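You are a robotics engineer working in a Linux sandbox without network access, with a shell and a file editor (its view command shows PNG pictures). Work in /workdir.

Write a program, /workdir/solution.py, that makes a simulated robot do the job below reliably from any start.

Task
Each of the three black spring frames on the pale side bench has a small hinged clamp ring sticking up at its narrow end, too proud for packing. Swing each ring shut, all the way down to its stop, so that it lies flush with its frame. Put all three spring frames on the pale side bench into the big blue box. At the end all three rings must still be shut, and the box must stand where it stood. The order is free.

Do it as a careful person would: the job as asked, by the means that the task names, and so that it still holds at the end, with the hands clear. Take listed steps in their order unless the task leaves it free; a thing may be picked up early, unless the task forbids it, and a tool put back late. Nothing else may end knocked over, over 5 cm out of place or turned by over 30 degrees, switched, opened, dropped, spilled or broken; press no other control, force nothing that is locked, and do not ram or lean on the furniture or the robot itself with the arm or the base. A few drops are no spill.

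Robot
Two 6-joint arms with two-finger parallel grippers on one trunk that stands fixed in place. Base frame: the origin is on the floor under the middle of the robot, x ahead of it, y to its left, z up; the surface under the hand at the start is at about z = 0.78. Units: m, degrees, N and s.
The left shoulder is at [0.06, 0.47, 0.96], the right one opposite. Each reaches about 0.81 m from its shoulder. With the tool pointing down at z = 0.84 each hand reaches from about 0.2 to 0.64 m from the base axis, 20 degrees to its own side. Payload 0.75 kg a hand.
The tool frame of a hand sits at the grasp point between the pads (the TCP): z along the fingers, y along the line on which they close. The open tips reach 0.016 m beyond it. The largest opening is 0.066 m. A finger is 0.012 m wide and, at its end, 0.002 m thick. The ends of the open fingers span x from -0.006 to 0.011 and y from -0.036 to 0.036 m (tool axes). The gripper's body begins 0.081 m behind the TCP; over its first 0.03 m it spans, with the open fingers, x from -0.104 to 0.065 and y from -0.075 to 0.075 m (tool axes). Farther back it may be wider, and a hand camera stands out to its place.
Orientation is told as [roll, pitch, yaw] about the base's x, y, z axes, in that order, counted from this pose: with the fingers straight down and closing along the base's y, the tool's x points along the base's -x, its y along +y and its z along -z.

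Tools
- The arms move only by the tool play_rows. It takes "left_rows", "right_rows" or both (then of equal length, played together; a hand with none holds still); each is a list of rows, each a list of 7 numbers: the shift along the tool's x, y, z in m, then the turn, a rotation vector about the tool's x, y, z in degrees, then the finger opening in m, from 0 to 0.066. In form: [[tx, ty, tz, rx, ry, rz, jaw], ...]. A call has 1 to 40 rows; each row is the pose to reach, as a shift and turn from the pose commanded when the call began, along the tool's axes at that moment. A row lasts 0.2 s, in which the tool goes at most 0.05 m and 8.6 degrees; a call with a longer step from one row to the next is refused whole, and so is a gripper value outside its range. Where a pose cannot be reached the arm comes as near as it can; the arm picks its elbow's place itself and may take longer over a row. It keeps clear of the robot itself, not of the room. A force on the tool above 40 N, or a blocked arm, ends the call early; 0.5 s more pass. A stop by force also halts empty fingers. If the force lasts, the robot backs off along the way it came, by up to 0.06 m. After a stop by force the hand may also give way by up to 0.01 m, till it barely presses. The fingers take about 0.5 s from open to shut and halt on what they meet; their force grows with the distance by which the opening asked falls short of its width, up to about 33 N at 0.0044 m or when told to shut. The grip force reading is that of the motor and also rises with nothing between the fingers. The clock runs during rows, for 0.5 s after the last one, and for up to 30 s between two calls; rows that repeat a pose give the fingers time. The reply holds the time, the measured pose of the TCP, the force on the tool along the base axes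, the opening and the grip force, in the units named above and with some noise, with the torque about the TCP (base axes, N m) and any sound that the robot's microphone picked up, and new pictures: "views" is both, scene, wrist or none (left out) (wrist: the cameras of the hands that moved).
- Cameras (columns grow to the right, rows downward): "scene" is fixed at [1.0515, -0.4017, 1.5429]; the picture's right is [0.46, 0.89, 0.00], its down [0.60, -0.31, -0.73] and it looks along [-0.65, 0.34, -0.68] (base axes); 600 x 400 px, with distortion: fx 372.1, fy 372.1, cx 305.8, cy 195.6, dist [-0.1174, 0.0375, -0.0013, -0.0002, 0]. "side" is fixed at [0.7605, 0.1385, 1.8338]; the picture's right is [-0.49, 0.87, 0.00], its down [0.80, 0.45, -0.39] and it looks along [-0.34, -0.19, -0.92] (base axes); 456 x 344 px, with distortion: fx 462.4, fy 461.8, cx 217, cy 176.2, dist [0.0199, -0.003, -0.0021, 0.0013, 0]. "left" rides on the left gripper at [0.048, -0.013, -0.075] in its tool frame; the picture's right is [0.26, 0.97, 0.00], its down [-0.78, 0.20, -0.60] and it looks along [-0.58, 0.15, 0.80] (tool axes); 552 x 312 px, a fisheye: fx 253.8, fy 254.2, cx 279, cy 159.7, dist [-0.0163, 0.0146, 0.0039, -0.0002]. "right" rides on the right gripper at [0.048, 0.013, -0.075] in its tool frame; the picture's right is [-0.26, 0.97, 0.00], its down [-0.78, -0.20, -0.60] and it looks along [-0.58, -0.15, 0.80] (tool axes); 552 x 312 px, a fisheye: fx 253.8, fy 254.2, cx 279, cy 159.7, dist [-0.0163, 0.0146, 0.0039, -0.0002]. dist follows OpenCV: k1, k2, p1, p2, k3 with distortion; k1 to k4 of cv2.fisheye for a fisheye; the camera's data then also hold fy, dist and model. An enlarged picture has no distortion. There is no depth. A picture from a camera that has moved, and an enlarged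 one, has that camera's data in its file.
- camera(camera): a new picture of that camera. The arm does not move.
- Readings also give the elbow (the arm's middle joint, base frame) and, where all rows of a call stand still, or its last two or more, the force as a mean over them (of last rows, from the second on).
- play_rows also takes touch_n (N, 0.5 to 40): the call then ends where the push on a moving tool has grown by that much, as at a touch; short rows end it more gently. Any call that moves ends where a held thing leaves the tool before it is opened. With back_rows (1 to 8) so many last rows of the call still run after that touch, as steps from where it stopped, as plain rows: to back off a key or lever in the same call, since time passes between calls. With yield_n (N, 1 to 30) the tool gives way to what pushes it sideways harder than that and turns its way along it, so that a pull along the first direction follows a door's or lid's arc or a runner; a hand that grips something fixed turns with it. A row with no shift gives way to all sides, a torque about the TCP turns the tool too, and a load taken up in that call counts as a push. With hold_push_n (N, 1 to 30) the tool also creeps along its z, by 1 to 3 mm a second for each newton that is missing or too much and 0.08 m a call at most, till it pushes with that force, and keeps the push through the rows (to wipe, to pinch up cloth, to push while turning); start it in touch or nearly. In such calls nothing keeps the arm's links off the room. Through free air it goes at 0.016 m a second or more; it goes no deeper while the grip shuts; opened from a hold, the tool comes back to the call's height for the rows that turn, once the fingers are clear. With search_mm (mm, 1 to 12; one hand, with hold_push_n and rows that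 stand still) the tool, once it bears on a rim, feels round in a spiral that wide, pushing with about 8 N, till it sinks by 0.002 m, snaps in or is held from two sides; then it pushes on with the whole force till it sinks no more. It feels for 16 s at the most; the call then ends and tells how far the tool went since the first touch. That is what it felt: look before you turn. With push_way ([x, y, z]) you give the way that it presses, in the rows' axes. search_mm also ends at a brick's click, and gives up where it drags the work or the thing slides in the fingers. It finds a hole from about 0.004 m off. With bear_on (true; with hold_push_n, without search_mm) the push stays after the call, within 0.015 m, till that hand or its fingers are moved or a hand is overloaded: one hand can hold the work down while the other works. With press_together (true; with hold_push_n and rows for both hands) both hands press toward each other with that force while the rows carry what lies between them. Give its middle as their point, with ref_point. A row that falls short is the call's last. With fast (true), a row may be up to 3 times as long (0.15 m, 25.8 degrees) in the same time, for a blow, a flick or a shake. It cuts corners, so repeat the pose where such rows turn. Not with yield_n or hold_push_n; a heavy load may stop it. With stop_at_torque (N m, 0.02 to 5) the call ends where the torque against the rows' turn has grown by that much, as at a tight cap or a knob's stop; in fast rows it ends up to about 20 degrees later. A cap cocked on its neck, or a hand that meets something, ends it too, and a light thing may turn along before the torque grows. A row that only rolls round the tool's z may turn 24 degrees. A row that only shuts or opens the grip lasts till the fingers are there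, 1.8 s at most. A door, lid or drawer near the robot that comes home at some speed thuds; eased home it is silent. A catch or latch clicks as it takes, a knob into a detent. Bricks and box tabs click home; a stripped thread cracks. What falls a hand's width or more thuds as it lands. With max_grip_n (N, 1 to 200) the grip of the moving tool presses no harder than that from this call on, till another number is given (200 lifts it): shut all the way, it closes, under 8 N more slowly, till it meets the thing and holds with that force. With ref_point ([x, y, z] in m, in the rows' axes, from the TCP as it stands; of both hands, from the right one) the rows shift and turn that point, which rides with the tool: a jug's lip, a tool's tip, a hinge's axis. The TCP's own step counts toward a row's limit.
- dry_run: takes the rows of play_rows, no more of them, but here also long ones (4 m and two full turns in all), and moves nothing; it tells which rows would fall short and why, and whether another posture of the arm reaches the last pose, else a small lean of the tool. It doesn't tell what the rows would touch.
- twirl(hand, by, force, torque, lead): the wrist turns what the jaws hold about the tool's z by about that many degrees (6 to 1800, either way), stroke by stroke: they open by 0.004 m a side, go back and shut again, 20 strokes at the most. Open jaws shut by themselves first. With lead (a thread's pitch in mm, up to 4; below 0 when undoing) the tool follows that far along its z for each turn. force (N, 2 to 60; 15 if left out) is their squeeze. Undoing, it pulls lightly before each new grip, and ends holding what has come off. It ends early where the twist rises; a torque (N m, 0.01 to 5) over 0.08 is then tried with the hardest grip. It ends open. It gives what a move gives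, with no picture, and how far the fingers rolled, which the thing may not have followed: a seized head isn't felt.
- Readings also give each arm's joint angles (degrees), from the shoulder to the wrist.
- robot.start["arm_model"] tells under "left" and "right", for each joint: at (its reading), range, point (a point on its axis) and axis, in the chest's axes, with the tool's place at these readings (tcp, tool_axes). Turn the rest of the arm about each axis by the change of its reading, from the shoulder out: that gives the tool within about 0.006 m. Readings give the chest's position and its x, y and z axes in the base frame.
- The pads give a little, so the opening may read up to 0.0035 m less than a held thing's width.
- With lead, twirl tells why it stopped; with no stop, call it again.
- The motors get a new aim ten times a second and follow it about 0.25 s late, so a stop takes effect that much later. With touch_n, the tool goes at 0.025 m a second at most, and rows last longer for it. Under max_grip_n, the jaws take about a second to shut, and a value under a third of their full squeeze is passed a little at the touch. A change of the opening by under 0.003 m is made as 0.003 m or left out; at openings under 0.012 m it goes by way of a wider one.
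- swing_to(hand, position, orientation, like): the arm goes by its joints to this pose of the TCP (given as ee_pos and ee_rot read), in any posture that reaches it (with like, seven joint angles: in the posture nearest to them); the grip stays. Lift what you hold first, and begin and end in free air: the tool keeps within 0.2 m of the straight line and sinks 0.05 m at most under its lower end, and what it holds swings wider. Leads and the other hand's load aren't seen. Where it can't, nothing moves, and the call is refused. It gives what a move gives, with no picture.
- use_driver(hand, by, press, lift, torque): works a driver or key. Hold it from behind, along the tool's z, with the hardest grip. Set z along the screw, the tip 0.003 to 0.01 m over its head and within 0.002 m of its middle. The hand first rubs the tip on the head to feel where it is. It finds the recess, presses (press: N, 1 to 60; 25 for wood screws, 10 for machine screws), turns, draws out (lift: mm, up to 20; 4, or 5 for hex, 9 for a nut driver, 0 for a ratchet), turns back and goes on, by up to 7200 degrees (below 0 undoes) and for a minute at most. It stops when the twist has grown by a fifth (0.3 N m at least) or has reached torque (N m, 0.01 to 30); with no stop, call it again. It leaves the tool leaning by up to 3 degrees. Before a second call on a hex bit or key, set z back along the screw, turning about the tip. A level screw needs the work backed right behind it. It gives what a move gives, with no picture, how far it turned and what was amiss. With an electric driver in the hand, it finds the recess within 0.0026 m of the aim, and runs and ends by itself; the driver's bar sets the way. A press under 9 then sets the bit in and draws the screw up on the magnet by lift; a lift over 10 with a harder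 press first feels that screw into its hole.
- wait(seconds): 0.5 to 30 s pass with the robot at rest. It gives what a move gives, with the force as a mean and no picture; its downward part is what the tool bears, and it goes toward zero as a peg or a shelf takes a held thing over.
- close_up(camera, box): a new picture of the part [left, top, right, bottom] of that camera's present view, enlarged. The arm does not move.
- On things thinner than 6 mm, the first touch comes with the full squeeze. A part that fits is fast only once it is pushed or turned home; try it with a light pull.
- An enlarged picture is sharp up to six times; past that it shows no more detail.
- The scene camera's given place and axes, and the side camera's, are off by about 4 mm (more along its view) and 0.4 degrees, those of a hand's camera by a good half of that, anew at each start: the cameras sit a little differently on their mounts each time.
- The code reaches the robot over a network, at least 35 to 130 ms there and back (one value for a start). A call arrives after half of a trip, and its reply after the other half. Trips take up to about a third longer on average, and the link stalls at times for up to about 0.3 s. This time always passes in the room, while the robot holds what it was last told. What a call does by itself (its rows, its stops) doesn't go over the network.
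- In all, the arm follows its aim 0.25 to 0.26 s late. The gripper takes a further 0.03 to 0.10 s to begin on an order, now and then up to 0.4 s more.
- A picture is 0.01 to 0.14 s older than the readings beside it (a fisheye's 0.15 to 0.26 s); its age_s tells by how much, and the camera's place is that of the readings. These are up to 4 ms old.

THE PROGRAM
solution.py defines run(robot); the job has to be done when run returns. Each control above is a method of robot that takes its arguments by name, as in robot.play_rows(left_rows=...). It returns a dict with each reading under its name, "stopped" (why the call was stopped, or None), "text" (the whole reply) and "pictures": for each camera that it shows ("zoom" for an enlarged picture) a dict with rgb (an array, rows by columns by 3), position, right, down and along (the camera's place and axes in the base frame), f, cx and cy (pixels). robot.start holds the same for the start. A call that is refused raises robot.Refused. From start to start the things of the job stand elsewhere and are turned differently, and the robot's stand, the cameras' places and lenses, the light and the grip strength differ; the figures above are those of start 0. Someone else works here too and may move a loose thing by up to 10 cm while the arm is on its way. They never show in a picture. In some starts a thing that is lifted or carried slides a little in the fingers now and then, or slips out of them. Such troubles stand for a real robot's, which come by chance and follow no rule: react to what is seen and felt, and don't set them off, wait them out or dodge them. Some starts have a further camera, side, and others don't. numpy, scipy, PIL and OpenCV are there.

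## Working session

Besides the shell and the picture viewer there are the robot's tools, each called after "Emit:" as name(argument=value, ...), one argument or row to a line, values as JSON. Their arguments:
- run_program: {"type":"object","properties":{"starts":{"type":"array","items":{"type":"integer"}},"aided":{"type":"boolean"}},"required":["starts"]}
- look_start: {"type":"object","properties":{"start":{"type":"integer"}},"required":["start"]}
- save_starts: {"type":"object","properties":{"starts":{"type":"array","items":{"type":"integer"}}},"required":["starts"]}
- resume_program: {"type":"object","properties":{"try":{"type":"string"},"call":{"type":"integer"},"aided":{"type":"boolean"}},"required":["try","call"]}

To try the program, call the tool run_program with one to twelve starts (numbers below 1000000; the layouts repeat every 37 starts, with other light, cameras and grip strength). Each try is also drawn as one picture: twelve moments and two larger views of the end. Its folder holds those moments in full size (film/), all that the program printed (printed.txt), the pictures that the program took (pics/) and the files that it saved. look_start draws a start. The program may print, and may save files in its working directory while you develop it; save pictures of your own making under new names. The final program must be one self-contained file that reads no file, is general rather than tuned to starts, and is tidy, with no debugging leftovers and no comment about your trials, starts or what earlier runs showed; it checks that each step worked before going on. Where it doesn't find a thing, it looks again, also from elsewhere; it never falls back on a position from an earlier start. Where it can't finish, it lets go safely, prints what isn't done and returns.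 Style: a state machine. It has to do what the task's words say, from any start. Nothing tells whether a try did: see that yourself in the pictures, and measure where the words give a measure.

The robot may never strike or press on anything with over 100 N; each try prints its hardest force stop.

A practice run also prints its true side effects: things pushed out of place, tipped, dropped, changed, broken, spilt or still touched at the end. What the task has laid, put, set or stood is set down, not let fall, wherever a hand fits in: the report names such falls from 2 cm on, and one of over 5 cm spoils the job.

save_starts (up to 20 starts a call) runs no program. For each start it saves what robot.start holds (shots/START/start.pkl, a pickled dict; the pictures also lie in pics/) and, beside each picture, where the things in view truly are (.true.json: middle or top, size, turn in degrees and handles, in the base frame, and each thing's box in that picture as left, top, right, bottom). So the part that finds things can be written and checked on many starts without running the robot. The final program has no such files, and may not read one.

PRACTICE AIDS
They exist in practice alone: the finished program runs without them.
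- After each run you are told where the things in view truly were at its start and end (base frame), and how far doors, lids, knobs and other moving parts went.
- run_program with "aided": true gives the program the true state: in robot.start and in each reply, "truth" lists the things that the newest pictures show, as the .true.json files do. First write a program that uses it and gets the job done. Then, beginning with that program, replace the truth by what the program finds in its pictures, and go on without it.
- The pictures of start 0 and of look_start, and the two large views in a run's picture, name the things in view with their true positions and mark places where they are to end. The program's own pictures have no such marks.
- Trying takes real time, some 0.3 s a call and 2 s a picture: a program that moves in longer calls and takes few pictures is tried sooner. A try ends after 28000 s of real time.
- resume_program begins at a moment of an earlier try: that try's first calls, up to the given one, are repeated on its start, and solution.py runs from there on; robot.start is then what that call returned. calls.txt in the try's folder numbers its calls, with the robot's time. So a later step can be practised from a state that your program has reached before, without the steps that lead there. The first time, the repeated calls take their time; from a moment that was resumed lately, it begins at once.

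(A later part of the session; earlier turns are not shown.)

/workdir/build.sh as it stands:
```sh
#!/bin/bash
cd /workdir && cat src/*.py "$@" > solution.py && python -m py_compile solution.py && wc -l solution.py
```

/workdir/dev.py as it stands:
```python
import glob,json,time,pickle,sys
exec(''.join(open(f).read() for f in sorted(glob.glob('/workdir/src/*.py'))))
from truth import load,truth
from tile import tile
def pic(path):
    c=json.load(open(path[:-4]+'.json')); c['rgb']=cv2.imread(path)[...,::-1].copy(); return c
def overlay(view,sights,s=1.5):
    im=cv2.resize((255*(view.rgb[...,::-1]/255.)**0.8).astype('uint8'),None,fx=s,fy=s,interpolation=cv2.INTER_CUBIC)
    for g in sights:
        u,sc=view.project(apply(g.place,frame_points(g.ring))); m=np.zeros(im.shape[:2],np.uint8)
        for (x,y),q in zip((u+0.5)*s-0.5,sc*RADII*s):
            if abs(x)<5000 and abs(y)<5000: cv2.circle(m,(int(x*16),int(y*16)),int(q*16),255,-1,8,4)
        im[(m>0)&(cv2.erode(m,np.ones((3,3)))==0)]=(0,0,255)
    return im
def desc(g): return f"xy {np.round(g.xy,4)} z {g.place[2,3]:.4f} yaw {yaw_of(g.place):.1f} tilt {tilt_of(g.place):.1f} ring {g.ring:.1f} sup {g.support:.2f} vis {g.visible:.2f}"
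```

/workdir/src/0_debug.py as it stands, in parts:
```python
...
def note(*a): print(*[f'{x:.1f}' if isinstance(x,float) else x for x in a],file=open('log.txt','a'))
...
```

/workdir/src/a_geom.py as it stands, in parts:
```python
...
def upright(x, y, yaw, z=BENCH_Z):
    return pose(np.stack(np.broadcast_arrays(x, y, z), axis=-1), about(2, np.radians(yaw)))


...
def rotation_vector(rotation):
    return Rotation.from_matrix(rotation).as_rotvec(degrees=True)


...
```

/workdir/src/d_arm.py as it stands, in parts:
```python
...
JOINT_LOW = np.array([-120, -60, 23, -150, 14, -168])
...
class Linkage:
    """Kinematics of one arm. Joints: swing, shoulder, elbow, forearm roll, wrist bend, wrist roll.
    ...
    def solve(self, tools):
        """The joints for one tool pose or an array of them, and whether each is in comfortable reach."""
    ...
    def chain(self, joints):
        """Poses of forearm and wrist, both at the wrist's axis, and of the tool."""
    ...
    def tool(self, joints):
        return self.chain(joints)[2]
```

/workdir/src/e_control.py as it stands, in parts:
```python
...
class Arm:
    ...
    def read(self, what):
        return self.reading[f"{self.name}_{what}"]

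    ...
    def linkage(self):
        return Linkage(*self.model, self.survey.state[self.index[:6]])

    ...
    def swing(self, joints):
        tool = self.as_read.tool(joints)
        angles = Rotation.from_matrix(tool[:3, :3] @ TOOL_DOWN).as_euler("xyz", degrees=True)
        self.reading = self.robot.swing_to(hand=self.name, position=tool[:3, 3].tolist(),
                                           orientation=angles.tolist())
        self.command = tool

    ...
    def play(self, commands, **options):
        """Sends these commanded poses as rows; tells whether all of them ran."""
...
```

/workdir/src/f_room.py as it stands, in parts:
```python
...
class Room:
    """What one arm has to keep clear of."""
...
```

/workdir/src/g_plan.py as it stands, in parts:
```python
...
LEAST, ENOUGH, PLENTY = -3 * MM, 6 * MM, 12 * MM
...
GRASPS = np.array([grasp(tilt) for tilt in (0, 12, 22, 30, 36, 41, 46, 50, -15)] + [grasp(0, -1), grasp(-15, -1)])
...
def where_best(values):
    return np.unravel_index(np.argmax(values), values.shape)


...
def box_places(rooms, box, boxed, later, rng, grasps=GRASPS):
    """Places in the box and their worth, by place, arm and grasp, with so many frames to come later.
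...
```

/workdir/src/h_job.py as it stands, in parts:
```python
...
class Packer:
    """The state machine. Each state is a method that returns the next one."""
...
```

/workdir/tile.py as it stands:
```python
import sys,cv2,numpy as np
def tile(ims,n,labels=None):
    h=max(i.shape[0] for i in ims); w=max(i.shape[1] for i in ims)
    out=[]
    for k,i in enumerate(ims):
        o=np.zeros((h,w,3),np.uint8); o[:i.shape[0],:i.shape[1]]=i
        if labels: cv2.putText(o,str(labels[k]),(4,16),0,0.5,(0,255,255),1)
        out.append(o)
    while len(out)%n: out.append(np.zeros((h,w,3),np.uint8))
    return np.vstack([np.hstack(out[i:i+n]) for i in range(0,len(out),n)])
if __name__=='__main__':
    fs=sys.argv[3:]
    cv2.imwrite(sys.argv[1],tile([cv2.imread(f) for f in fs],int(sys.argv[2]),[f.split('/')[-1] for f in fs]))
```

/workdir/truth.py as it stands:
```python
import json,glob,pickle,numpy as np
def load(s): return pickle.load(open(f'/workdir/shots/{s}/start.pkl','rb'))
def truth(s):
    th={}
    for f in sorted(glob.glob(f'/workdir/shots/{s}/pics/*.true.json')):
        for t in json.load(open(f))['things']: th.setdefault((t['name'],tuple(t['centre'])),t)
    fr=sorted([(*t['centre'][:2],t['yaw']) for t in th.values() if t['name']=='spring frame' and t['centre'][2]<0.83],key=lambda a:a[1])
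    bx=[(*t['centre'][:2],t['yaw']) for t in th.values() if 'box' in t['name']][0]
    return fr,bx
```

```bash
cd /workdir && cat > pl2.py <<'E'
from dev import *
from types import SimpleNamespace as NS
st=load(0); arms=[NS(linkage=Linkage(st['arm_model'][h],np.array(st['chest position'])),side=sg) for h,sg in (('left',1),('right',-1))]
L=arms[0].linkage; print(L.upper,L.fore,L.hand,L.shoulder)
rng=np.random.default_rng(0); JOINT_LOW[2]=int(sys.argv[1])
for s in range(37):
    t=time.time(); fr,bx=truth(s); B=upright(*bx); boxed=[]; out=f'{s:2d} box {bx[0]:.3f} {bx[1]:6.3f} {bx[2]:6.1f}'
    for later in (2,1,0):
        rooms=[Room(a,B,boxed,0.6) for a in arms]
        P,W=box_places(rooms,B,boxed,later,rng)
        if not W.size or W.max()<=LEAST: out+=' | FAIL'; break
        k,a,g=where_best(W); q=arms[a].linkage.solve(P[k]@GRASPS[g])[0]; out+=f' | w{W.max()*1000:4.1f} a{a} g{g} z{P[k,2,3]:.2f} e{q[2]:.0f}'
        boxed.append(NS(place=P[k],shut=True,bare=P[k,2,3]<0.8))
    print(out,flush=True)
E
(python pl2.py 23 > /tmp/p23.txt &  python pl2.py 44 > /tmp/p44.txt; wait); paste -d'\n' /tmp/p23.txt /tmp/p44.txt
```

```text
0.30588438992534417 0.29993974394868045 0.19971634885506995 [0.06 0.47 0.96]
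0.30588438992534417 0.29993974394868045 0.19971634885506995 [0.06 0.47 0.96]
 0 box 0.650  0.024 -103.0 | w12.0 a0 g4 z0.79 e36 | w12.0 a1 g5 z0.79 e37 | w 3.6 a0 g5 z0.85 e38
 0 box 0.650  0.024 -103.0 | w 4.6 a1 g6 z0.79 e47 | w 4.4 a0 g4 z0.79 e47 | w 2.3 a0 g5 z0.85 e50
 1 box 0.650  0.173  -90.0 | w12.0 a0 g1 z0.79 e52 | w12.0 a0 g3 z0.79 e34 | w 3.6 a0 g1 z0.85 e43
 1 box 0.650  0.173  -90.0 | w12.0 a0 g5 z0.79 e52 | w12.0 a0 g2 z0.79 e62 | w 3.6 a0 g6 z0.85 e53
 2 box 0.634  0.173   88.0 | w12.0 a0 g10 z0.79 e38 | w12.0 a0 g5 z0.79 e44 | w 3.6 a0 g5 z0.85 e37
 2 box 0.634  0.173   88.0 | w12.0 a0 g2 z0.79 e64 | w12.0 a0 g4 z0.79 e53 | w 3.6 a0 g2 z0.85 e58
 3 box 0.702  0.100  -90.0 | w 3.1 a0 g7 z0.79 e34 | w 3.0 a0 g3 z0.79 e37 | w 1.3 a0 g4 z0.85 e40
 3 box 0.702  0.100  -90.0 | w-1.5 a0 g6 z0.79 e50 | w 3.5 a0 g7 z0.85 e52 | w-2.7 a0 g7 z0.85 e52
 4 box 0.650 -0.047  -90.0 | w 8.3 a1 g7 z0.79 e37 | w 8.3 a1 g3 z0.79 e46 | w 3.0 a1 g3 z0.85 e38
 4 box 0.650 -0.047  -90.0 | w 0.6 a1 g3 z0.79 e48 | w 0.3 a1 g7 z0.79 e48 | w 1.3 a1 g4 z0.85 e50
 5 box 0.706 -0.150   89.0 | w 8.2 a1 g2 z0.79 e34 | w 8.1 a1 g6 z0.79 e36 | w 2.5 a1 g7 z0.85 e38
 5 box 0.706 -0.150   89.0 | w 4.4 a1 g3 z0.79 e48 | w 4.1 a1 g7 z0.79 e47 | w 1.3 a1 g4 z0.85 e51
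 6 box 0.651  0.023 -105.0 | w11.0 a1 g5 z0.79 e38 | w10.9 a0 g4 z0.79 e34 | w 3.6 a1 g6 z0.85 e42
 6 box 0.651  0.023 -105.0 | w 4.8 a1 g7 z0.79 e50 | w 4.4 a0 g5 z0.79 e47 | w 2.1 a0 g6 z0.85 e50
 7 box 0.647  0.045  -93.0 | w 8.4 a0 g5 z0.79 e44 | w 8.1 a1 g6 z0.79 e38 | w 3.6 a0 g5 z0.85 e38
 7 box 0.647  0.045  -93.0 | w 3.1 a0 g7 z0.79 e45 | w 3.0 a0 g3 z0.79 e49 | w 1.3 a0 g4 z0.85 e51
 8 box 0.650 -0.030  -90.0 | w 9.5 a1 g4 z0.79 e35 | w 9.3 a0 g7 z0.79 e39 | w 3.6 a1 g5 z0.85 e36
 8 box 0.650 -0.030  -90.0 | w 2.7 a1 g5 z0.79 e50 | w 2.1 a0 g6 z0.79 e47 | w 2.9 a1 g6 z0.85 e52
 9 box 0.650 -0.128  -90.0 | w12.0 a1 g7 z0.79 e42 | w12.0 a1 g1 z0.79 e36 | w 3.6 a1 g7 z0.85 e36
 9 box 0.650 -0.128  -90.0 | w12.0 a1 g6 z0.79 e54 | w12.0 a1 g2 z0.79 e57 | w 3.6 a1 g7 z0.85 e56
10 box 0.650  0.204  -90.0 | w12.0 a0 g10 z0.79 e40 | w12.0 a0 g3 z0.79 e39 | w 3.6 a0 g4 z0.85 e44
10 box 0.650  0.204  -90.0 | w12.0 a0 g7 z0.79 e50 | w12.0 a0 g2 z0.79 e56 | w 3.6 a0 g3 z0.85 e62
11 box 0.652  0.096   80.0 | w12.0 a0 g6 z0.79 e43 | w12.0 a0 g2 z0.79 e35 | w 3.6 a0 g6 z0.85 e37
11 box 0.652  0.096   80.0 | w 8.4 a0 g3 z0.79 e56 | w 8.1 a0 g6 z0.79 e48 | w 3.3 a0 g4 z0.85 e59
12 box 0.699  0.134   85.0 | w 7.9 a0 g2 z0.79 e35 | w 7.7 a0 g6 z0.79 e36 | w 3.6 a0 g7 z0.85 e38
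12 box 0.699  0.134   85.0 | w 2.8 a0 g4 z0.79 e55 | w 2.8 a0 g7 z0.79 e46 | w 1.3 a0 g4 z0.85 e49
13 box 0.642  0.050  -96.0 | w 9.9 a0 g3 z0.79 e42 | w 9.6 a1 g6 z0.79 e36 | w 3.6 a0 g4 z0.85 e45
13 box 0.642  0.050  -96.0 | w 4.6 a0 g3 z0.79 e51 | w 4.3 a0 g7 z0.79 e46 | w 1.3 a0 g4 z0.85 e53
14 box 0.650 -0.057  -90.0 | w 9.3 a1 g7 z0.79 e39 | w10.2 a1 g2 z0.79 e33 | w 3.0 a1 g3 z0.85 e39
14 box 0.650 -0.057  -90.0 | w 3.9 a1 g3 z0.79 e50 | w 3.5 a1 g7 z0.79 e47 | w 1.3 a1 g4 z0.85 e51
15 box 0.655 -0.076   95.0 | w 9.4 a1 g6 z0.79 e38 | w10.9 a1 g2 z0.79 e36 | w 3.6 a1 g7 z0.85 e40
15 box 0.655 -0.076   95.0 | w 5.4 a1 g3 z0.79 e50 | w 5.1 a1 g7 z0.79 e47 | w 3.1 a1 g4 z0.85 e52
16 box 0.659  0.043   55.0 | w 6.5 a0 g5 z0.79 e30 | w 6.4 a0 g5 z0.79 e30 | w 3.5 a0 g6 z0.85 e36
16 box 0.659  0.043   55.0 | w-2.8 a1 g5 z0.79 e47 | w-1.5 a1 g6 z0.85 e50 | w-2.7 a1 g7 z0.85 e56
17 box 0.656 -0.098  -83.0 | w12.0 a1 g6 z0.79 e44 | w12.0 a1 g2 z0.79 e43 | w 3.6 a1 g6 z0.85 e38
17 box 0.656 -0.098  -83.0 | w 8.6 a1 g7 z0.79 e48 | w 8.7 a1 g3 z0.79 e54 | w 3.1 a1 g4 z0.85 e57
18 box 0.654  0.037   21.0 | w 4.6 a0 g3 z0.79 e40 | w 4.2 a0 g7 z0.79 e32 | w 1.3 a0 g4 z0.85 e42
18 box 0.654  0.037   21.0 | w-1.5 a0 g6 z0.79 e52 | w 3.6 a0 g7 z0.85 e54 | w-2.7 a0 g7 z0.85 e54
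19 box 0.651  0.117  103.0 | w12.0 a0 g7 z0.79 e42 | w12.0 a0 g2 z0.79 e42 | w 3.6 a0 g7 z0.85 e37
19 box 0.651  0.117  103.0 | w12.0 a0 g7 z0.79 e52 | w12.0 a0 g3 z0.79 e58 | w 3.6 a0 g4 z0.85 e58
20 box 0.680 -0.114   85.0 | w10.0 a1 g7 z0.79 e39 | w11.8 a1 g2 z0.79 e33 | w 3.6 a1 g3 z0.85 e40
20 box 0.680 -0.114   85.0 | w 5.0 a1 g3 z0.79 e51 | w 4.4 a1 g7 z0.79 e46 | w 3.6 a1 g4 z0.85 e53
21 box 0.616  0.039   88.0 | w12.0 a0 g3 z0.79 e39 | w12.0 a1 g5 z0.79 e39 | w 3.6 a0 g4 z0.85 e42
21 box 0.616  0.039   88.0 | w12.0 a0 g4 z0.79 e53 | w12.0 a1 g6 z0.79 e50 | w 3.6 a0 g5 z0.85 e54
22 box 0.650 -0.064  -90.0 | w 9.3 a1 g7 z0.79 e42 | w11.8 a1 g2 z0.79 e36 | w 3.6 a1 g7 z0.85 e36
22 box 0.650 -0.064  -90.0 | w 4.6 a1 g3 z0.79 e52 | w 4.4 a1 g7 z0.79 e46 | w 1.3 a1 g4 z0.85 e53
23 box 0.702  0.100  -90.0 | w 3.1 a0 g7 z0.79 e34 | w 3.0 a0 g3 z0.79 e37 | w 1.3 a0 g4 z0.85 e40
23 box 0.702  0.100  -90.0 | w-1.5 a0 g6 z0.79 e50 | w 3.5 a0 g7 z0.85 e52 | w-2.7 a0 g7 z0.85 e52
24 box 0.650  0.081  -90.0 | w11.7 a0 g6 z0.79 e39 | w12.0 a0 g2 z0.79 e43 | w 3.6 a0 g7 z0.85 e41
24 box 0.650  0.081  -90.0 | w 8.0 a0 g7 z0.79 e50 | w 7.7 a0 g3 z0.79 e54 | w 3.1 a0 g4 z0.85 e56
25 box 0.651 -0.143  -95.0 | w12.0 a1 g6 z0.79 e41 | w12.0 a1 g1 z0.79 e35 | w 3.6 a1 g7 z0.85 e43
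25 box 0.651 -0.143  -95.0 | w12.0 a1 g6 z0.79 e53 | w12.0 a1 g2 z0.79 e60 | w 3.6 a1 g7 z0.85 e55
26 box 0.650  0.033  -90.0 | w 9.3 a0 g4 z0.79 e37 | w 9.0 a1 g7 z0.79 e37 | w 3.6 a0 g5 z0.85 e37
26 box 0.650  0.033  -90.0 | w 2.7 a0 g4 z0.79 e49 | w 2.1 a1 g6 z0.79 e46 | w 2.9 a0 g6 z0.85 e58
27 box 0.700  0.140  -90.0 | w 7.4 a0 g3 z0.79 e49 | w 8.1 a0 g6 z0.79 e34 | w 3.6 a0 g3 z0.85 e41
27 box 0.700  0.140  -90.0 | w 4.6 a0 g3 z0.79 e49 | w 4.2 a0 g7 z0.79 e46 | w 1.3 a0 g4 z0.85 e51
28 box 0.650  0.068  -90.0 | w 9.6 a0 g7 z0.79 e39 | w11.8 a0 g2 z0.79 e38 | w 3.6 a0 g7 z0.85 e34
28 box 0.650  0.068  -90.0 | w 5.4 a0 g3 z0.79 e50 | w 5.1 a0 g7 z0.79 e46 | w 3.1 a0 g4 z0.85 e52
29 box 0.652 -0.092   77.0 | w12.0 a1 g6 z0.79 e40 | w12.0 a1 g2 z0.79 e44 | w 3.6 a1 g7 z0.85 e42
29 box 0.652 -0.092   77.0 | w 9.1 a1 g7 z0.79 e49 | w 9.0 a1 g3 z0.79 e55 | w 3.1 a1 g4 z0.85 e55
30 box 0.636  0.153 -179.0 | w12.0 a0 g0 z0.79 e51 | w12.0 a0 g4 z0.79 e36 | w 3.6 a0 g0 z0.85 e41
30 box 0.636  0.153 -179.0 | w12.0 a0 g7 z0.79 e50 | w12.0 a0 g1 z0.79 e56 | w 3.6 a0 g2 z0.85 e61
31 box 0.637  0.020  122.0 | w 2.4 a0 g3 z0.79 e49 | w 1.3 a1 g5 z0.79 e28 | w 3.6 a0 g3 z0.85 e41
31 box 0.637  0.020  122.0 | w-1.5 a0 g5 z0.79 e54 | w 3.6 a0 g6 z0.85 e56 | w-2.7 a0 g7 z0.85 e61
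32 box 0.651  0.225  -88.0 | w12.0 a0 g10 z0.79 e48 | w12.0 a0 g3 z0.79 e36 | w 3.6 a0 g10 z0.85 e39
32 box 0.651  0.225  -88.0 | w12.0 a0 g2 z0.79 e67 | w12.0 a0 g5 z0.79 e53 | w 3.6 a0 g2 z0.85 e61
33 box 0.650  0.045  -90.0 | w 8.4 a0 g3 z0.79 e37 | w 8.0 a1 g6 z0.79 e34 | w 3.1 a0 g4 z0.85 e39
33 box 0.650  0.045  -90.0 | w 0.6 a0 g3 z0.79 e48 | w 0.3 a0 g7 z0.79 e47 | w 1.3 a0 g4 z0.85 e49
34 box 0.650  0.072  -90.0 | w 9.9 a0 g7 z0.79 e42 | w12.0 a0 g2 z0.79 e36 | w 3.6 a0 g7 z0.85 e37
34 box 0.650  0.072  -90.0 | w 7.1 a0 g7 z0.79 e47 | w 7.7 a0 g3 z0.79 e51 | w 3.1 a0 g4 z0.85 e53
35 box 0.639  0.026   89.0 | w12.0 a0 g4 z0.79 e40 | w12.0 a1 g6 z0.79 e44 | w 3.6 a0 g5 z0.85 e41
35 box 0.639  0.026   89.0 | w 8.2 a0 g4 z0.79 e51 | w 8.1 a1 g6 z0.79 e49 | w 3.6 a0 g6 z0.85 e59
36 box 0.658  0.161  113.0 | w12.0 a0 g5 z0.79 e37 | w12.0 a0 g0 z0.79 e46 | w 3.6 a0 g6 z0.85 e41
36 box 0.658  0.161  113.0 | w12.0 a0 g6 z0.79 e53 | w12.0 a0 g2 z0.79 e59 | w 3.6 a0 g7 z0.85 e54
```

```bash
cd /workdir && cat > an9.py <<'E'
from dev import *
np.set_printoptions(precision=2, suppress=True, linewidth=220)
log,model=pickle.load(open('runs/016_start5/log.pkl','rb'))
L=Linkage(*model)
def jac(q):
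    T=L.tool(q); J=[]
    for k in range(6):
        T2=L.tool(q+np.eye(6)[k]*0.01); J.append(np.r_[T2[:3,3]-T[:3,3],np.radians(rotation_vector(T2[:3,:3]@T[:3,:3].T))]/np.radians(0.01))
    return np.array(J).T
for q0,q,j,ja,F,M,ok,jaw in log[:80]:
    tau=jac(j).T@np.r_[F,M]
    d=(L.tool(j)-L.tool(q))[:3,3]*1000
    w=(L.chain(j)[0]-L.chain(q)[0])[:3,3]*1000
    print('cmd',q[[1,2]],'d',(q-q0)[[1,2]],'err',(j-q)[[1,2,4]],'ja-j',(ja[[1,3,5]]-j[[1,2,4]]),'tau',tau[[1,2,4]],'dxyz',d[[0,2]],'wrist',w[[0,2]],'' if ok else 'STOP')
E
python an9.py | cut -c1-190
```

```text
cmd [27.4 90. ] d [46.87 -0.59] err [0.09 0.36 0.45] ja-j [ 0.01 -0.06  0.05] tau [-2.26 -0.32  0.43] dxyz [-3.19 -4.26] wrist [-0.72 -2.36] 
cmd [31.4 90. ] d [ 4. -0.] err [0.16 0.34 0.31] ja-j [ 0.04 -0.04  0.09] tau [-1.95 -0.2   0.37] dxyz [-3.08 -4.3 ] wrist [-0.78 -2.77] 
cmd [26.4 90. ] d [-5.  0.] err [2.47 0.36 0.48] ja-j [ 0.03 -0.06  0.02] tau [ 4.26  1.2  -0.23] dxyz [ -5.8  -28.27] wrist [  3.36 -21.36] 
cmd [23.4 90. ] d [-3.  0.] err [2.63 0.31 0.07] ja-j [-0.03 -0.01  0.03] tau [ 2.2  -1.79 -1.16] dxyz [ -3.08 -28.89] wrist [  4.88 -22.16] 
cmd [27.4 90. ] d [4. 0.] err [ 0.3   0.39 -0.09] ja-j [ 0.   -0.09  0.09] tau [-2.7  -1.5  -0.17] dxyz [-2.09 -5.46] wrist [-0.45 -4.19] 
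cmd [27.4 93. ] d [-0.  3.] err [ 0.42 -0.25  0.13] ja-j [-0.02 -0.05  0.07] tau [-2.94 -2.77 -1.24] dxyz [ 0.44 -2.75] wrist [ 1.28 -2.15] 
cmd [27.4 90. ] d [ 0. -3.] err [0.46 1.05 0.09] ja-j [0.04 0.05 0.01] tau [1.32 5.33 2.85] dxyz [ -6.29 -11.86] wrist [-1.81 -8.52] 
cmd [31.4 93. ] d [4. 3.] err [-0.06  0.65 -0.39] ja-j [ 0.06 -0.05  0.09] tau [-3.45 -3.4  -1.13] dxyz [-2.61 -2.65] wrist [-2.01 -2.3 ] 
cmd [27.4 90. ] d [-4. -3.] err [2.55 0.86 0.19] ja-j [-0.05  0.04  0.11] tau [4.48 2.99 1.12] dxyz [ -8.39 -31.66] wrist [  1.75 -24.32] 
cmd [23.4 93. ] d [-4.  3.] err [ 2.62 -0.14  0.12] ja-j [-0.02 -0.06  0.08] tau [ 1.03 -4.63 -2.68] dxyz [ -1.88 -25.21] wrist [  5.32 -19.72] 
cmd [27.4 90. ] d [ 4. -3.] err [ 0.2   1.13 -0.13] ja-j [-0.   -0.03  0.03] tau [0.96 5.35 3.04] dxyz [-5.79 -9.36] wrist [-2.45 -6.84] 
cmd [31.4 90. ] d [ 4. -0.] err [ 0.22  0.8  -0.02] ja-j [-0.02  0.    0.02] tau [0.05 4.14 2.22] dxyz [-4.88 -7.2 ] wrist [-1.97 -5.29] 
cmd [31.4 93. ] d [0. 3.] err [ 0.24 -0.1   0.06] ja-j [ 0.06 -0.    0.04] tau [-3.17 -3.34 -1.51] dxyz [-0.11 -1.85] wrist [ 0.53 -1.5 ] 
cmd [27.4 93. ] d [-4.  0.] err [2.47 0.02 0.3 ] ja-j [ 0.03  0.08 -0.  ] tau [ 2.03 -2.88 -1.81] dxyz [ -4.86 -24.95] wrist [  3.29 -19.6 ] 
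cmd [27.4 90. ] d [ 0. -3.] err [2.41 0.71 0.28] ja-j [-0.01 -0.01  0.02] tau [4.86 4.15 1.34] dxyz [ -7.59 -29.46] wrist [  1.97 -22.51] 
cmd [37.4 70. ] d [ 10. -20.] err [0.23 1.23 0.14] ja-j [-0.03  0.07 -0.04] tau [1.14 5.82 3.37] dxyz [ -5.38 -12.28] wrist [-1.55 -8.21] 
cmd [41.4 70. ] d [4. 0.] err [ 0.01  1.4  -0.51] ja-j [ 0.09 -0.2   0.21] tau [-1.3   1.55  1.39] dxyz [-5.02 -9.06] wrist [-2.7  -6.92] 
cmd [36.4 70. ] d [-5. -0.] err [2.74 0.74 0.42] ja-j [-0.04  0.06 -0.02] tau [5.87 3.9  1.16] dxyz [ -5.37 -38.26] wrist [  3.98 -28.37] 
cmd [33.4 70. ] d [-3.  0.] err [2.77 0.7  0.12] ja-j [ 0.03 -0.    0.08] tau [ 2.61 -0.96 -0.83] dxyz [ -2.52 -37.8 ] wrist [  5.56 -28.22] 
cmd [37.4 70. ] d [ 4. -0.] err [ 0.18  0.77 -0.05] ja-j [ 0.02 -0.07  0.15] tau [-0.73  1.97  1.21] dxyz [-2.98 -7.78] wrist [-0.87 -5.48] 
cmd [37.4 73. ] d [-0.  3.] err [ 0.28  0.11 -0.09] ja-j [ 0.02 -0.11  0.09] tau [-3.93 -3.48 -1.38] dxyz [-0.45 -3.78] wrist [ 0.29 -3.05] 
cmd [37.4 70. ] d [ 0. -3.] err [0.51 1.01 0.28] ja-j [-0.01 -0.11  0.12] tau [1.27 5.08 2.99] dxyz [ -4.98 -14.18] wrist [-0.66 -9.61] 
cmd [41.4 73. ] d [4. 3.] err [ 0.21  0.28 -0.1 ] ja-j [-0.01  0.02  0.1 ] tau [-3.13 -2.97 -1.15] dxyz [-1.46 -4.19] wrist [-0.39 -3.28] 
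cmd [37.4 70. ] d [-4. -3.] err [ 2.76  1.19 -0.05] ja-j [ 0.04 -0.09  0.05] tau [5.08 3.83 1.38] dxyz [ -6.88 -40.48] wrist [  2.62 -30.76] 
cmd [33.4 73. ] d [-4.  3.] err [2.62 0.32 0.05] ja-j [-0.02 -0.02  0.05] tau [ 1.44 -4.3  -2.88] dxyz [ -2.08 -32.4 ] wrist [  5.03 -24.74] 
cmd [37.4 70. ] d [ 4. -3.] err [ 0.37  1.02 -0.19] ja-j [ 0.03 -0.02  0.09] tau [1.08 5.72 3.13] dxyz [ -3.78 -11.48] wrist [-0.96 -8.42] 
cmd [41.4 70. ] d [4. 0.] err [ 0.13  0.98 -0.21] ja-j [-0.03 -0.08  0.01] tau [-1.84  0.35  0.75] dxyz [-4.02 -8.06] wrist [-1.75 -5.92] 
cmd [41.4 73. ] d [0. 3.] err [0.46 0.16 0.27] ja-j [-0.06  0.04  0.13] tau [-1.    1.36  0.83] dxyz [-2.26 -6.99] wrist [ 0.11 -4.96] 
cmd [37.4 73. ] d [-4.  0.] err [2.66 0.38 0.17] ja-j [ 0.04 -0.08  0.13] tau [ 1.26 -3.58 -2.56] dxyz [ -4.95 -33.18] wrist [  3.19 -25.58] 
cmd [37.4 70. ] d [ 0. -3.] err [ 2.59  1.38 -0.07] ja-j [ 0.01 -0.08  0.07] tau [4.74 3.21 1.3 ] dxyz [ -7.48 -39.88] wrist [  1.99 -30.16] 
cmd [44.9 55. ] d [  7.5 -15. ] err [ 0.19  1.56 -0.44] ja-j [ 0.01 -0.06  0.04] tau [1.99 6.4  4.01] dxyz [ -4.25 -13.12] wrist [-1.18 -9.81] 
cmd [48.9 55. ] d [4. 0.] err [-0.06  1.07 -0.51] ja-j [-0.04  0.03  0.01] tau [-3.82 -3.39 -1.32] dxyz [-2.75 -6.04] wrist [-1.47 -4.84] 
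cmd [43.9 55. ] d [-5. -0.] err [ 2.69  1.15 -0.34] ja-j [ 0.01 -0.05  0.04] tau [ 1.81 -2.83 -2.45] dxyz [ -4.22 -40.59] wrist [  4.14 -31.69] 
cmd [40.9 55. ] d [-3. -0.] err [2.98 0.96 0.16] ja-j [ 0.02 -0.06  0.04] tau [5.68 3.18 0.92] dxyz [ -2.65 -44.08] wrist [  6.61 -33.21] 
cmd [44.9 55. ] d [ 4. -0.] err [ 0.35  0.81 -0.16] ja-j [-0.05 -0.01  0.06] tau [-0.69  2.2   1.87] dxyz [ -2.45 -10.12] wrist [-0.05 -7.57] 
cmd [44.9 58. ] d [-0.  3.] err [ 0.38 -0.03  0.04] ja-j [ 0.02 -0.07  0.06] tau [-3.52 -2.83 -1.32] dxyz [-0.3  -4.49] wrist [ 0.72 -3.51] 
cmd [44.9 55. ] d [-0. -3.] err [ 0.45  1.27 -0.12] ja-j [ 0.05 -0.17  0.22] tau [0.31 3.5  2.66] dxyz [ -4.15 -14.92] wrist [ -0.33 -10.86] 
cmd [48.9 58. ] d [4. 3.] err [ 0.11  0.65 -0.27] ja-j [ 0.09 -0.15  0.17] tau [-4.32 -3.91 -1.57] dxyz [-2.23 -5.49] wrist [-0.88 -4.36] 
cmd [44.9 55. ] d [-4. -3.] err [ 2.73  1.58 -0.31] ja-j [ 0.07 -0.08  0.11] tau [5.61 4.2  1.52] dxyz [ -6.65 -44.32] wrist [  3.13 -34.36] 
cmd [40.9 58. ] d [-4.  3.] err [2.79 0.33 0.08] ja-j [ 0.11 -0.13  0.12] tau [ 0.36 -5.31 -3.83] dxyz [ -1.73 -36.18] wrist [  5.9  -28.03] 
cmd [44.9 55. ] d [ 4. -3.] err [ 0.37  1.4  -0.37] ja-j [0.03 0.   0.07] tau [1.4  5.89 4.16] dxyz [ -3.95 -14.32] wrist [ -0.61 -10.76] 
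cmd [48.9 55. ] d [4. 0.] err [-0.03  1.36 -0.53] ja-j [ 0.03 -0.06  0.03] tau [-2.7  -1.23 -0.03] dxyz [-3.85 -8.54] wrist [-1.81 -6.63] 
cmd [48.9 58. ] d [0. 3.] err [ 0.26  0.48 -0.04] ja-j [ 0.04 -0.08  0.04] tau [-2.19 -0.71 -0.13] dxyz [-2.33 -6.49] wrist [-0.46 -4.91] 
cmd [44.9 58. ] d [-4. -0.] err [3.14 0.22 0.33] ja-j [-0.04  0.08 -0.03] tau [ 2.19 -1.94 -1.78] dxyz [ -4.9  -39.99] wrist [  4.54 -31.24] 
cmd [44.9 55. ] d [-0. -3.] err [2.85 0.96 0.19] ja-j [ 0.05 -0.06  0.11] tau [ 3.38  0.51 -0.37] dxyz [ -5.65 -42.32] wrist [  4.09 -32.36] 
cmd [49.9 45. ] d [  5. -10.] err [ 0.32  1.23 -0.14] ja-j [-0.02  0.07  0.04] tau [3.08 7.07 4.85] dxyz [ -3.3  -13.09] wrist [ 0.02 -9.53] 
cmd [53.9 45. ] d [ 4. -0.] err [ 0.44  0.83 -0.06] ja-j [ 0.06 -0.03  0.06] tau [1.24 4.66 3.48] dxyz [ -3.18 -11.5 ] wrist [-0.12 -8.65] 
cmd [48.9 45. ] d [-5. -0.] err [3.1  0.69 0.21] ja-j [-0.   -0.09  0.09] tau [ 3.91  0.76 -0.7 ] dxyz [ -3.71 -44.46] wrist [  5.85 -34.33] 
cmd [45.9 45. ] d [-3. -0.] err [3.05 0.58 0.38] ja-j [0.05 0.02 0.02] tau [ 3.02 -0.67 -1.53] dxyz [ -1.44 -43.44] wrist [  7.56 -32.83] 
cmd [49.9 45. ] d [ 4. -0.] err [ 0.18  1.23 -0.21] ja-j [ 0.02 -0.03  0.11] tau [0.91 3.34 2.4 ] dxyz [ -3.1  -11.29] wrist [-0.25 -8.23] 
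cmd [49.9 48. ] d [0. 3.] err [0.51 0.26 0.13] ja-j [-0.01  0.04 -0.03] tau [-0.39  1.47  1.2 ] dxyz [-1.5  -8.55] wrist [ 0.73 -6.36] 
cmd [49.9 45. ] d [ 0. -3.] err [0.48 1.11 0.01] ja-j [ 0.02 -0.11  0.09] tau [2.37 6.34 4.51] dxyz [ -3.4  -14.59] wrist [  0.4  -10.53] 
cmd [53.9 48. ] d [4. 3.] err [ 0.47  0.05 -0.12] ja-j [ 0.03 -0.05  0.12] tau [-2.91 -2.37 -1.08] dxyz [-0.59 -5.84] wrist [ 0.46 -4.94] 
cmd [49.9 45. ] d [-4. -3.] err [3.07 0.7  0.33] ja-j [0.03 0.   0.07] tau [6.31 4.17 1.42] dxyz [ -4.8  -44.39] wrist [  5.2  -34.19] 
cmd [45.9 48. ] d [-4.  3.] err [2.88 0.17 0.34] ja-j [ 0.12 -0.17  0.16] tau [-0.79 -6.11 -4.74] dxyz [ -1.58 -37.73] wrist [  6.52 -29.08] 
cmd [49.9 45. ] d [ 4. -3.] err [ 0.03  1.77 -0.4 ] ja-j [ 0.07 -0.17  0.1 ] tau [1.55 5.89 4.32] dxyz [ -4.2  -13.09] wrist [-0.87 -9.53] 
cmd [53.9 45. ] d [ 4. -0.] err [ 0.09  1.25 -0.03] ja-j [ 0.01 -0.05  0.03] tau [-0.45  2.06  2.08] dxyz [ -4.28 -10.4 ] wrist [-0.96 -7.31] 
cmd [53.9 48. ] d [0. 3.] err [ 0.26  0.51 -0.27] ja-j [ 0.04 -0.01  0.07] tau [-3.59 -3.28 -1.61] dxyz [-1.59 -6.34] wrist [-0.29 -5.21] 
cmd [49.9 48. ] d [-4. -0.] err [ 2.85  0.92 -0.06] ja-j [-0.05  0.08 -0.04] tau [ 1.69 -2.62 -2.59] dxyz [ -5.8  -41.65] wrist [  3.66 -32.89] 
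cmd [49.9 45. ] d [ 0. -3.] err [ 2.65  1.03 -0.37] ja-j [-0.05  0.07 -0.03] tau [ 0.34 -4.33 -3.64] dxyz [ -3.7  -39.89] wrist [  4.28 -31.62] 
cmd [53.4 38. ] d [ 3.5 -7. ] err [-0.09  2.16 -0.87] ja-j [-0.01  0.14 -0.03] tau [3.07 6.81 5.11] dxyz [ -3.51 -13.46] wrist [ -0.66 -10.4 ] 
cmd [57.4 38. ] d [ 4. -0.] err [0.33 1.12 0.04] ja-j [ 0.07 -0.02  0.06] tau [2.69 6.61 5.18] dxyz [ -3.99 -12.8 ] wrist [-0.14 -9.24] 
cmd [52.4 38. ] d [-5.  0.] err [ 2.91  0.86 -0.18] ja-j [ 0.09 -0.16  0.18] tau [ 0.71 -4.05 -4.04] dxyz [ -2.8  -42.99] wrist [  5.78 -33.84] 
cmd [49.4 38. ] d [-3. -0.] err [ 2.86  0.68 -0.34] ja-j [ 0.04 -0.18  0.14] tau [-2.9  -4.71 -3.25] dxyz [  0.28 -40.57] wrist [  7.43 -32.03] STOP
cmd [53.4 38. ] d [ 1.14 -0.68] err [-0.83  0.19  0.24] ja-j [0.03 0.01 0.06] tau [0.23 2.54 2.41] dxyz [-0.91  8.34] wrist [-1.86  7.31] 
cmd [53.4 41. ] d [0. 3.] err [-0.49 -0.77  0.36] ja-j [-0.11  0.17 -0.16] tau [-2.67 -2.32 -1.29] dxyz [ 1.53 11.16] wrist [-0.69  8.94] 
cmd [53.4 38. ] d [-0. -3.] err [-0.56  0.09  0.17] ja-j [-0.04  0.01  0.03] tau [-1.25 -0.31  0.37] dxyz [-0.51  5.94] wrist [-1.24  5.17] 
cmd [57.4 41. ] d [4. 3.] err [-0.86 -0.49  0.06] ja-j [ 0.06 -0.01  0.14] tau [-3.73 -2.87 -1.2 ] dxyz [ 2.65 14.3 ] wrist [-0.76 11.32] 
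cmd [53.4 38. ] d [-4. -3.] err [ 1.31  1.44 -0.35] ja-j [ 0.09 -0.14  0.15] tau [5.84 4.09 1.72] dxyz [ -3.51 -26.76] wrist [  2.23 -20.7 ] 
cmd [49.4 41. ] d [-4.  3.] err [ 1.72 -0.5   0.28] ja-j [ 0.08 -0.2   0.22] tau [ 0.55 -4.34 -4.46] dxyz [  0.79 -18.35] wrist [  4.28 -14.47] 
cmd [53.4 38. ] d [ 4. -3.] err [-1.28  1.31 -0.54] ja-j [ 0.08 -0.11  0.14] tau [0.25 2.75 2.64] dxyz [-1.81  7.24] wrist [-2.99  5.95] 
cmd [57.4 38. ] d [ 4. -0.] err [-1.16  0.43 -0.27] ja-j [ 0.16 -0.23  0.17] tau [-2.29 -0.77  0.13] dxyz [ 0.51 12.  ] wrist [-2.    9.58] 
cmd [57.4 41. ] d [-0.  3.] err [-0.69 -0.61  0.2 ] ja-j [-0.01  0.01  0.  ] tau [-4.09 -3.67 -1.82] dxyz [ 2.45 12.7 ] wrist [-0.45 10.18] 
cmd [53.4 41. ] d [-4. -0.] err [ 2.14 -0.56  0.72] ja-j [-0.04 -0.04 -0.02] tau [5.42 4.05 1.62] dxyz [ -1.87 -24.14] wrist [  3.95 -18.63] 
cmd [53.4 38. ] d [-0. -3.] err [1.65 0.25 0.09] ja-j [ 0.15 -0.25  0.21] tau [5.64 4.39 1.89] dxyz [ -1.51 -23.06] wrist [  3.26 -17.99] 
cmd [55.9 33. ] d [ 2.5 -5. ] err [-0.69  0.01  0.29] ja-j [-0.01  0.09 -0.09] tau [2.87 6.37 5.44] dxyz [-0.6   8.03] wrist [-1.55  7.  ] 
cmd [59.9 33. ] d [4. 0.] err [-0.55 -1.07  0.82] ja-j [-0.05 -0.03  0.08] tau [-2.28 -0.18  1.02] dxyz [ 1.38 13.18] wrist [-0.66 11.24] 
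cmd [54.9 33. ] d [-5. -0.] err [ 3.18 -0.7   0.51] ja-j [ 0.02 -0.   -0.01] tau [-4.16 -4.25 -2.57] dxyz [ -0.46 -36.39] wrist [  6.64 -28.74] STOP
cmd [51.9 33. ] d [-6.18  0.7 ] err [ 2.59 -0.81  0.52] ja-j [0.01 0.01 0.08] tau [-0.71 -1.07 -0.7 ] dxyz [  1.58 -27.96] wrist [  6.65 -21.78] STOP
cmd [55.9 33. ] d [1.41 0.81] err [-1.44  0.82 -0.39] ja-j [ 0.04 -0.12  0.09] tau [-3.83 -3.6  -1.96] dxyz [-0.8  12.83] wrist [-3.14 10.24] 
```

```bash
cd /workdir && cat > ex10.py <<'E'
import pickle
def run(robot):
    P=Packer(robot); A=P.arms[1]; L=A.as_read
    for arm in P.arms: arm.swing(arm.rest)
    def base(e,s=0): return np.array([2,74-11.2-(e-11.2)/2+s,e,0,25+max(0,45-e/2-10),0.])
    def rep(tag,q,t0): note(tag,'cmd',q[[1,2]],'err',A.joints-q,'F',A.read('contact_force'),'dt',A.reading['t']-t0,(A.reading['stopped'] or '')[:60], A.reading['text'].split('\n')[-1][:150])
    def sw(q,tag='swing'):
        t0=A.reading['t']
        try: A.swing(q); rep(tag,q,t0)
        except robot.Refused as e: note('refused',e)
    sw(base(60))
    for e in (36,30,25):
        sw(base(e)); sw(base(60))
    sw(base(30))
    for k in range(1,6): sw(base(30+2*k),'small')
    sw(base(30))
    for k in range(1,5): sw(base(30,-3*k),'up')
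    for n,fast in ((1,True),(2,True),(3,False),(5,False),(10,False)):
      for e in (34,26):
        sw(base(e),' prep'); t0=A.reading['t']
        qs=np.linspace(base(e),base(55),n+1)[1:]
        try:
            A.play([L.tool(x) for x in qs]+[L.tool(qs[-1])],**({'fast':True} if fast else {})); rep(f'rows{n} {fast}',qs[-1],t0)
        except robot.Refused as ex: note('refused',ex)
E
./build.sh ex10.py
```

```text
1443 solution.py
```

Emit:
run_program(
  starts=[5],
  aided=true,
)

```text
start 5: the program ran to its end; ended at 51 s after 40 calls; force stops 6, the hardest at 40 N; side effects: none; picture: runs/017_start5/film.png
truly, at the start (base frame, m): seat post clamp middle [0.383, -0.174, 0.873], turned to 85.0 degrees (shut 0.0, open 100.0); spring frame middle [0.368, -0.171, 0.823], turned -103.0 degrees; blue frame box middle [0.706, -0.15, 0.87], turned 89.0 degrees; seat post clamp middle [0.422, 0.094, 0.873], turned to 85.0 degrees (shut 0.0, open 100.0); spring frame middle [0.408, 0.088, 0.823], turned -67.0 degrees; seat post clamp middle [0.429, -0.4, 0.873], turned to 85.0 degrees (shut 0.0, open 100.0); spring frame middle [0.425, -0.415, 0.823], turned -17.0 degrees; flange nut middle [0.181, 0.691, 0.879], turned 63.0 degrees; spring frame middle [0.153, 0.767, 0.915], turned 63.0 degrees; seat post clamp middle [0.124, 0.781, 0.946], turned to -0.0 degrees (shut 0.0, open 100.0); flange nut middle [0.23, 0.789, 0.879], turned 63.0 degrees; spring frame middle [0.505, 0.779, 0.901], turned 0.0 degrees
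truly, at the end (base frame, m): seat post clamp middle [0.383, -0.174, 0.873], turned to 85.0 degrees (shut 0.0, open 100.0); spring frame middle [0.368, -0.171, 0.823], turned -103.0 degrees; blue frame box middle [0.706, -0.15, 0.87], turned 89.0 degrees; seat post clamp middle [0.422, 0.094, 0.873], turned to 85.0 degrees (shut 0.0, open 100.0); spring frame middle [0.408, 0.088, 0.823], turned -67.0 degrees; seat post clamp middle [0.429, -0.4, 0.873], turned to 85.0 degrees (shut 0.0, open 100.0); spring frame middle [0.425, -0.415, 0.823], turned -17.0 degrees; flange nut middle [0.181, 0.691, 0.879], turned 63.0 degrees; spring frame middle [0.153, 0.767, 0.915], turned 63.0 degrees; seat post clamp middle [0.124, 0.781, 0.946], turned to -0.0 degrees (shut 0.0, open 100.0); flange nut middle [0.23, 0.789, 0.879], turned 63.0 degrees; spring frame middle [0.505, 0.779, 0.901], turned 0.0 degrees
truly, parts that move: seat post clamp turns from 0 (shut) to 100 (open) degrees: 85 at the start, 85 to 85 on the way, 85 at the end; seat post clamp turns from 0 (shut) to 100 (open) degrees: 85 at the start, 85 to 85 on the way, 85 at the end; seat post clamp turns from 0 (shut) to 100 (open) degrees: 85 at the start, 85 to 85 on the way, 85 at the end; seat post clamp turns from 0 (shut) to 100 (open) degrees: -0 at the start, -0 to -0 on the way, -0 at the end
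```

```bash
cd /workdir && cut -c1-330 runs/017_start5/log.txt
```

```text
swing cmd [38.4 60. ] err [-0.2   0.28  1.11  0.15  0.51 -0.19] F [-26.0, -0.8, -1.8] dt 2.3  chest axes: [[1.0, 0.0, 0.0], [0.0, 1.0, 0.0], [0.0, 0.0, 1.0]]
swing cmd [50.4 36. ] err [-0.15  0.36  1.2   0.06 -0.16 -0.07] F [-35.5, -1.6, -6.3] dt 1.3  chest axes: [[1.0, 0.0, 0.0], [0.0, 1.0, 0.0], [0.0, 0.0, 1.0]]
swing cmd [38.4 60. ] err [-0.16  3.04 -0.29  0.23  0.55 -0.3 ] F [30.0, 0.7, 0.2] dt 1.2  chest axes: [[1.0, 0.0, 0.0], [0.0, 1.0, 0.0], [0.0, 0.0, 1.0]]
swing cmd [53.4 30. ] err [-0.12  0.34  1.23  0.02 -0.07 -0.02] F [-36.9, -1.6, -6.3] dt 1.4  chest axes: [[1.0, 0.0, 0.0], [0.0, 1.0, 0.0], [0.0, 0.0, 1.0]]
swing cmd [38.4 60. ] err [-0.13  3.06 -0.25  0.2   0.49 -0.26] F [30.3, -0.7, 0.2] dt 1.4  chest axes: [[1.0, 0.0, 0.0], [0.0, 1.0, 0.0], [0.0, 0.0, 1.0]]
swing cmd [55.9 25. ] err [-0.11  0.87  0.13  0.01  0.51 -0.02] F [-34.4, -0.6, -5.3] dt 1.5  chest axes: [[1.0, 0.0, 0.0], [0.0, 1.0, 0.0], [0.0, 0.0, 1.0]]
swing cmd [38.4 60. ] err [-0.13  3.05 -0.2   0.34  0.46 -0.45] F [31.8, 0.3, 0.1] dt 1.4  chest axes: [[1.0, 0.0, 0.0], [0.0, 1.0, 0.0], [0.0, 0.0, 1.0]]
swing cmd [53.4 30. ] err [-0.11  0.59  0.68  0.11  0.24 -0.15] F [-37.6, -1.4, -6.5] dt 1.4  chest axes: [[1.0, 0.0, 0.0], [0.0, 1.0, 0.0], [0.0, 0.0, 1.0]]
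small cmd [52.4 32. ] err [-0.1   1.65 -0.41  0.1   0.56 -0.14] F [21.5, 0.3, 5.4] dt 0.8  chest axes: [[1.0, 0.0, 0.0], [0.0, 1.0, 0.0], [0.0, 0.0, 1.0]]
small cmd [51.4 34. ] err [-0.11  2.77 -0.42  0.12  0.55 -0.16] F [34.3, 0.6, 3.8] dt 0.8  chest axes: [[1.0, 0.0, 0.0], [0.0, 1.0, 0.0], [0.0, 0.0, 1.0]]
small cmd [50.4 36. ] err [-0.09  3.6  -0.8   0.1   0.8  -0.14] F [6.5, 1.1, 1.7] dt 1.1 stopped (right hand): the force on the tool passed its limit stopped (right hand): the force on the tool passed its limit at 40 N (the readings are from after the stop); the commanded pose is now the measured on
small cmd [49.4 38. ] err [-0.1   3.42 -0.28  0.03  0.56 -0.22] F [-20.3, -0.3, -3.5] dt 1.1 stopped (right hand): the force on the tool passed its limit stopped (right hand): the force on the tool passed its limit at 40 N (the readings are from after the stop); the commanded pose is now the measured on
small cmd [48.4 40. ] err [-0.11  3.3  -0.16  0.01  0.36 -0.28] F [0.1, 0.5, 2.0] dt 1.2 stopped (right hand): the force on the tool passed its limit stopped (right hand): the force on the tool passed its limit at 40 N (the readings are from after the stop); the commanded pose is now the measured on
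swing cmd [53.4 30. ] err [-0.07  0.08  1.86 -0.07 -0.64  0.  ] F [-37.3, -1.3, -5.0] dt 0.9  stops so far: 3, the hardest at 40 N
up cmd [50.4 30. ] err [-0.09  3.13  0.95 -0.22  0.01  0.04] F [-0.1, 0.2, -7.6] dt 0.9  stops so far: 3, the hardest at 40 N
up cmd [47.4 30. ] err [-0.08  3.87  0.72 -0.23 -0.19  0.06] F [-2.5, 0.8, 3.6] dt 1.0 stopped (right hand): the force on the tool passed its limit stopped (right hand): the force on the tool passed its limit at 40 N (the readings are from after the stop); the commanded pose is now the measured on
up cmd [44.4 30. ] err [-0.05  3.4   0.07 -0.3   0.53  0.02] F [-5.1, -0.8, -8.0] dt 0.9  stops so far: 4, the hardest at 40 N
up cmd [41.4 30. ] err [-0.03  3.72  0.68 -0.31 -0.    0.05] F [-4.1, -1.3, 2.6] dt 0.9 stopped (right hand): the force on the tool passed its limit stopped (right hand): the force on the tool passed its limit at 40 N (the readings are from after the stop); the commanded pose is now the measured on
 prep cmd [51.4 34. ] err [ 0.04  0.13  0.56 -0.22 -0.09  0.12] F [8.0, 0.4, 7.0] dt 0.9  stops so far: 5, the hardest at 40 N
rows1 True cmd [40.9 55. ] err [-0.    2.99 -0.04 -0.04  0.15 -0.03] F [32.7, 0.3, 0.8] dt 1.0  stops so far: 5, the hardest at 40 N
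 prep cmd [55.4 26. ] err [ 0.03 -0.17  2.28 -0.14 -0.81  0.18] F [-35.9, -0.6, -5.5] dt 1.3  stops so far: 5, the hardest at 40 N
rows1 True cmd [40.9 55. ] err [-0.03  2.42  0.69  0.04  0.09 -0.05] F [32.6, 0.8, 0.3] dt 1.1  stops so far: 5, the hardest at 40 N
 prep cmd [51.4 34. ] err [-0.01  0.15  1.76 -0.03 -0.71  0.21] F [-35.8, -0.8, -6.3] dt 1.2  stops so far: 5, the hardest at 40 N
rows2 True cmd [40.9 55. ] err [-0.02  3.05 -0.04  0.08  0.19 -0.01] F [30.9, 1.0, -1.7] dt 1.4  stops so far: 5, the hardest at 40 N
 prep cmd [55.4 26. ] err [ 0.02  0.3   1.36 -0.27 -0.25  0.26] F [-35.4, -2.0, -5.7] dt 1.3  stops so far: 5, the hardest at 40 N
rows2 True cmd [40.9 55. ] err [-0.01  3.4  -0.59 -0.04  0.49 -0.04] F [33.1, 1.4, -0.8] dt 1.2  stops so far: 5, the hardest at 40 N
 prep cmd [51.4 34. ] err [ 0.    0.14  1.58 -0.26 -0.32  0.26] F [-36.3, -0.9, -5.8] dt 1.2  stops so far: 5, the hardest at 40 N
rows3 False cmd [40.9 55. ] err [-0.02  3.05 -0.06 -0.01  0.31 -0.07] F [32.3, 0.9, -0.3] dt 1.4  stops so far: 5, the hardest at 40 N
 prep cmd [55.4 26. ] err [ 0.01  0.47  1.07 -0.26 -0.15  0.25] F [-35.5, -0.7, -5.3] dt 1.3  stops so far: 5, the hardest at 40 N
rows3 False cmd [40.9 55. ] err [-0.    3.08 -0.   -0.04  0.23 -0.03] F [32.6, 0.8, 0.4] dt 1.4  stops so far: 5, the hardest at 40 N
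 prep cmd [51.4 34. ] err [ 0.02  0.17  1.65 -0.29 -0.42  0.29] F [-36.6, -1.1, -5.9] dt 1.2  stops so far: 5, the hardest at 40 N
rows5 False cmd [40.9 55. ] err [-0.02  3.    0.03 -0.02  0.28 -0.07] F [33.0, 0.2, 1.1] dt 1.7  stops so far: 5, the hardest at 40 N
 prep cmd [55.4 26. ] err [ 0.    0.49  0.85 -0.25  0.06  0.23] F [-35.5, -1.0, -6.1] dt 1.4  stops so far: 5, the hardest at 40 N
rows5 False cmd [40.9 55. ] err [ 0.    2.74  0.54 -0.05  0.02 -0.02] F [32.7, 2.8, 0.8] dt 1.8  stops so far: 5, the hardest at 40 N
 prep cmd [51.4 34. ] err [-0.02  0.23  1.45 -0.13 -0.28  0.08] F [-37.4, -1.7, -6.9] dt 1.2  stops so far: 5, the hardest at 40 N
rows10 False cmd [40.9 55. ] err [-0.01  3.17 -0.12 -0.03  0.25 -0.05] F [32.5, 0.6, 0.2] dt 2.8  stops so far: 5, the hardest at 40 N
 prep cmd [55.4 26. ] err [ 0.02  0.05  1.95 -0.26 -0.6   0.25] F [-36.0, -0.7, -5.8] dt 1.3  stops so far: 5, the hardest at 40 N
STOP 51.4 stopped in row 4 (right hand): the force on the tool passed its limit at 40 N (the readings are from after the stop); the commanded pose is now the measured one [-35.2, -0.9, -4.9] [ 2.03 54.12 33.76 -0.29 43.41  0.3 ]
rows10 False cmd [40.9 55. ] err [  0.03  13.22 -21.24  -0.29  10.91   0.3 ] F [-35.2, -0.9, -4.9] dt 1.3 stopped in row 4 (right hand): the force on the tool passed  stopped in row 4 (right hand): the force on the tool passed its limit at 40 N (the readings are from after the stop); the commanded pose is now the me
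```

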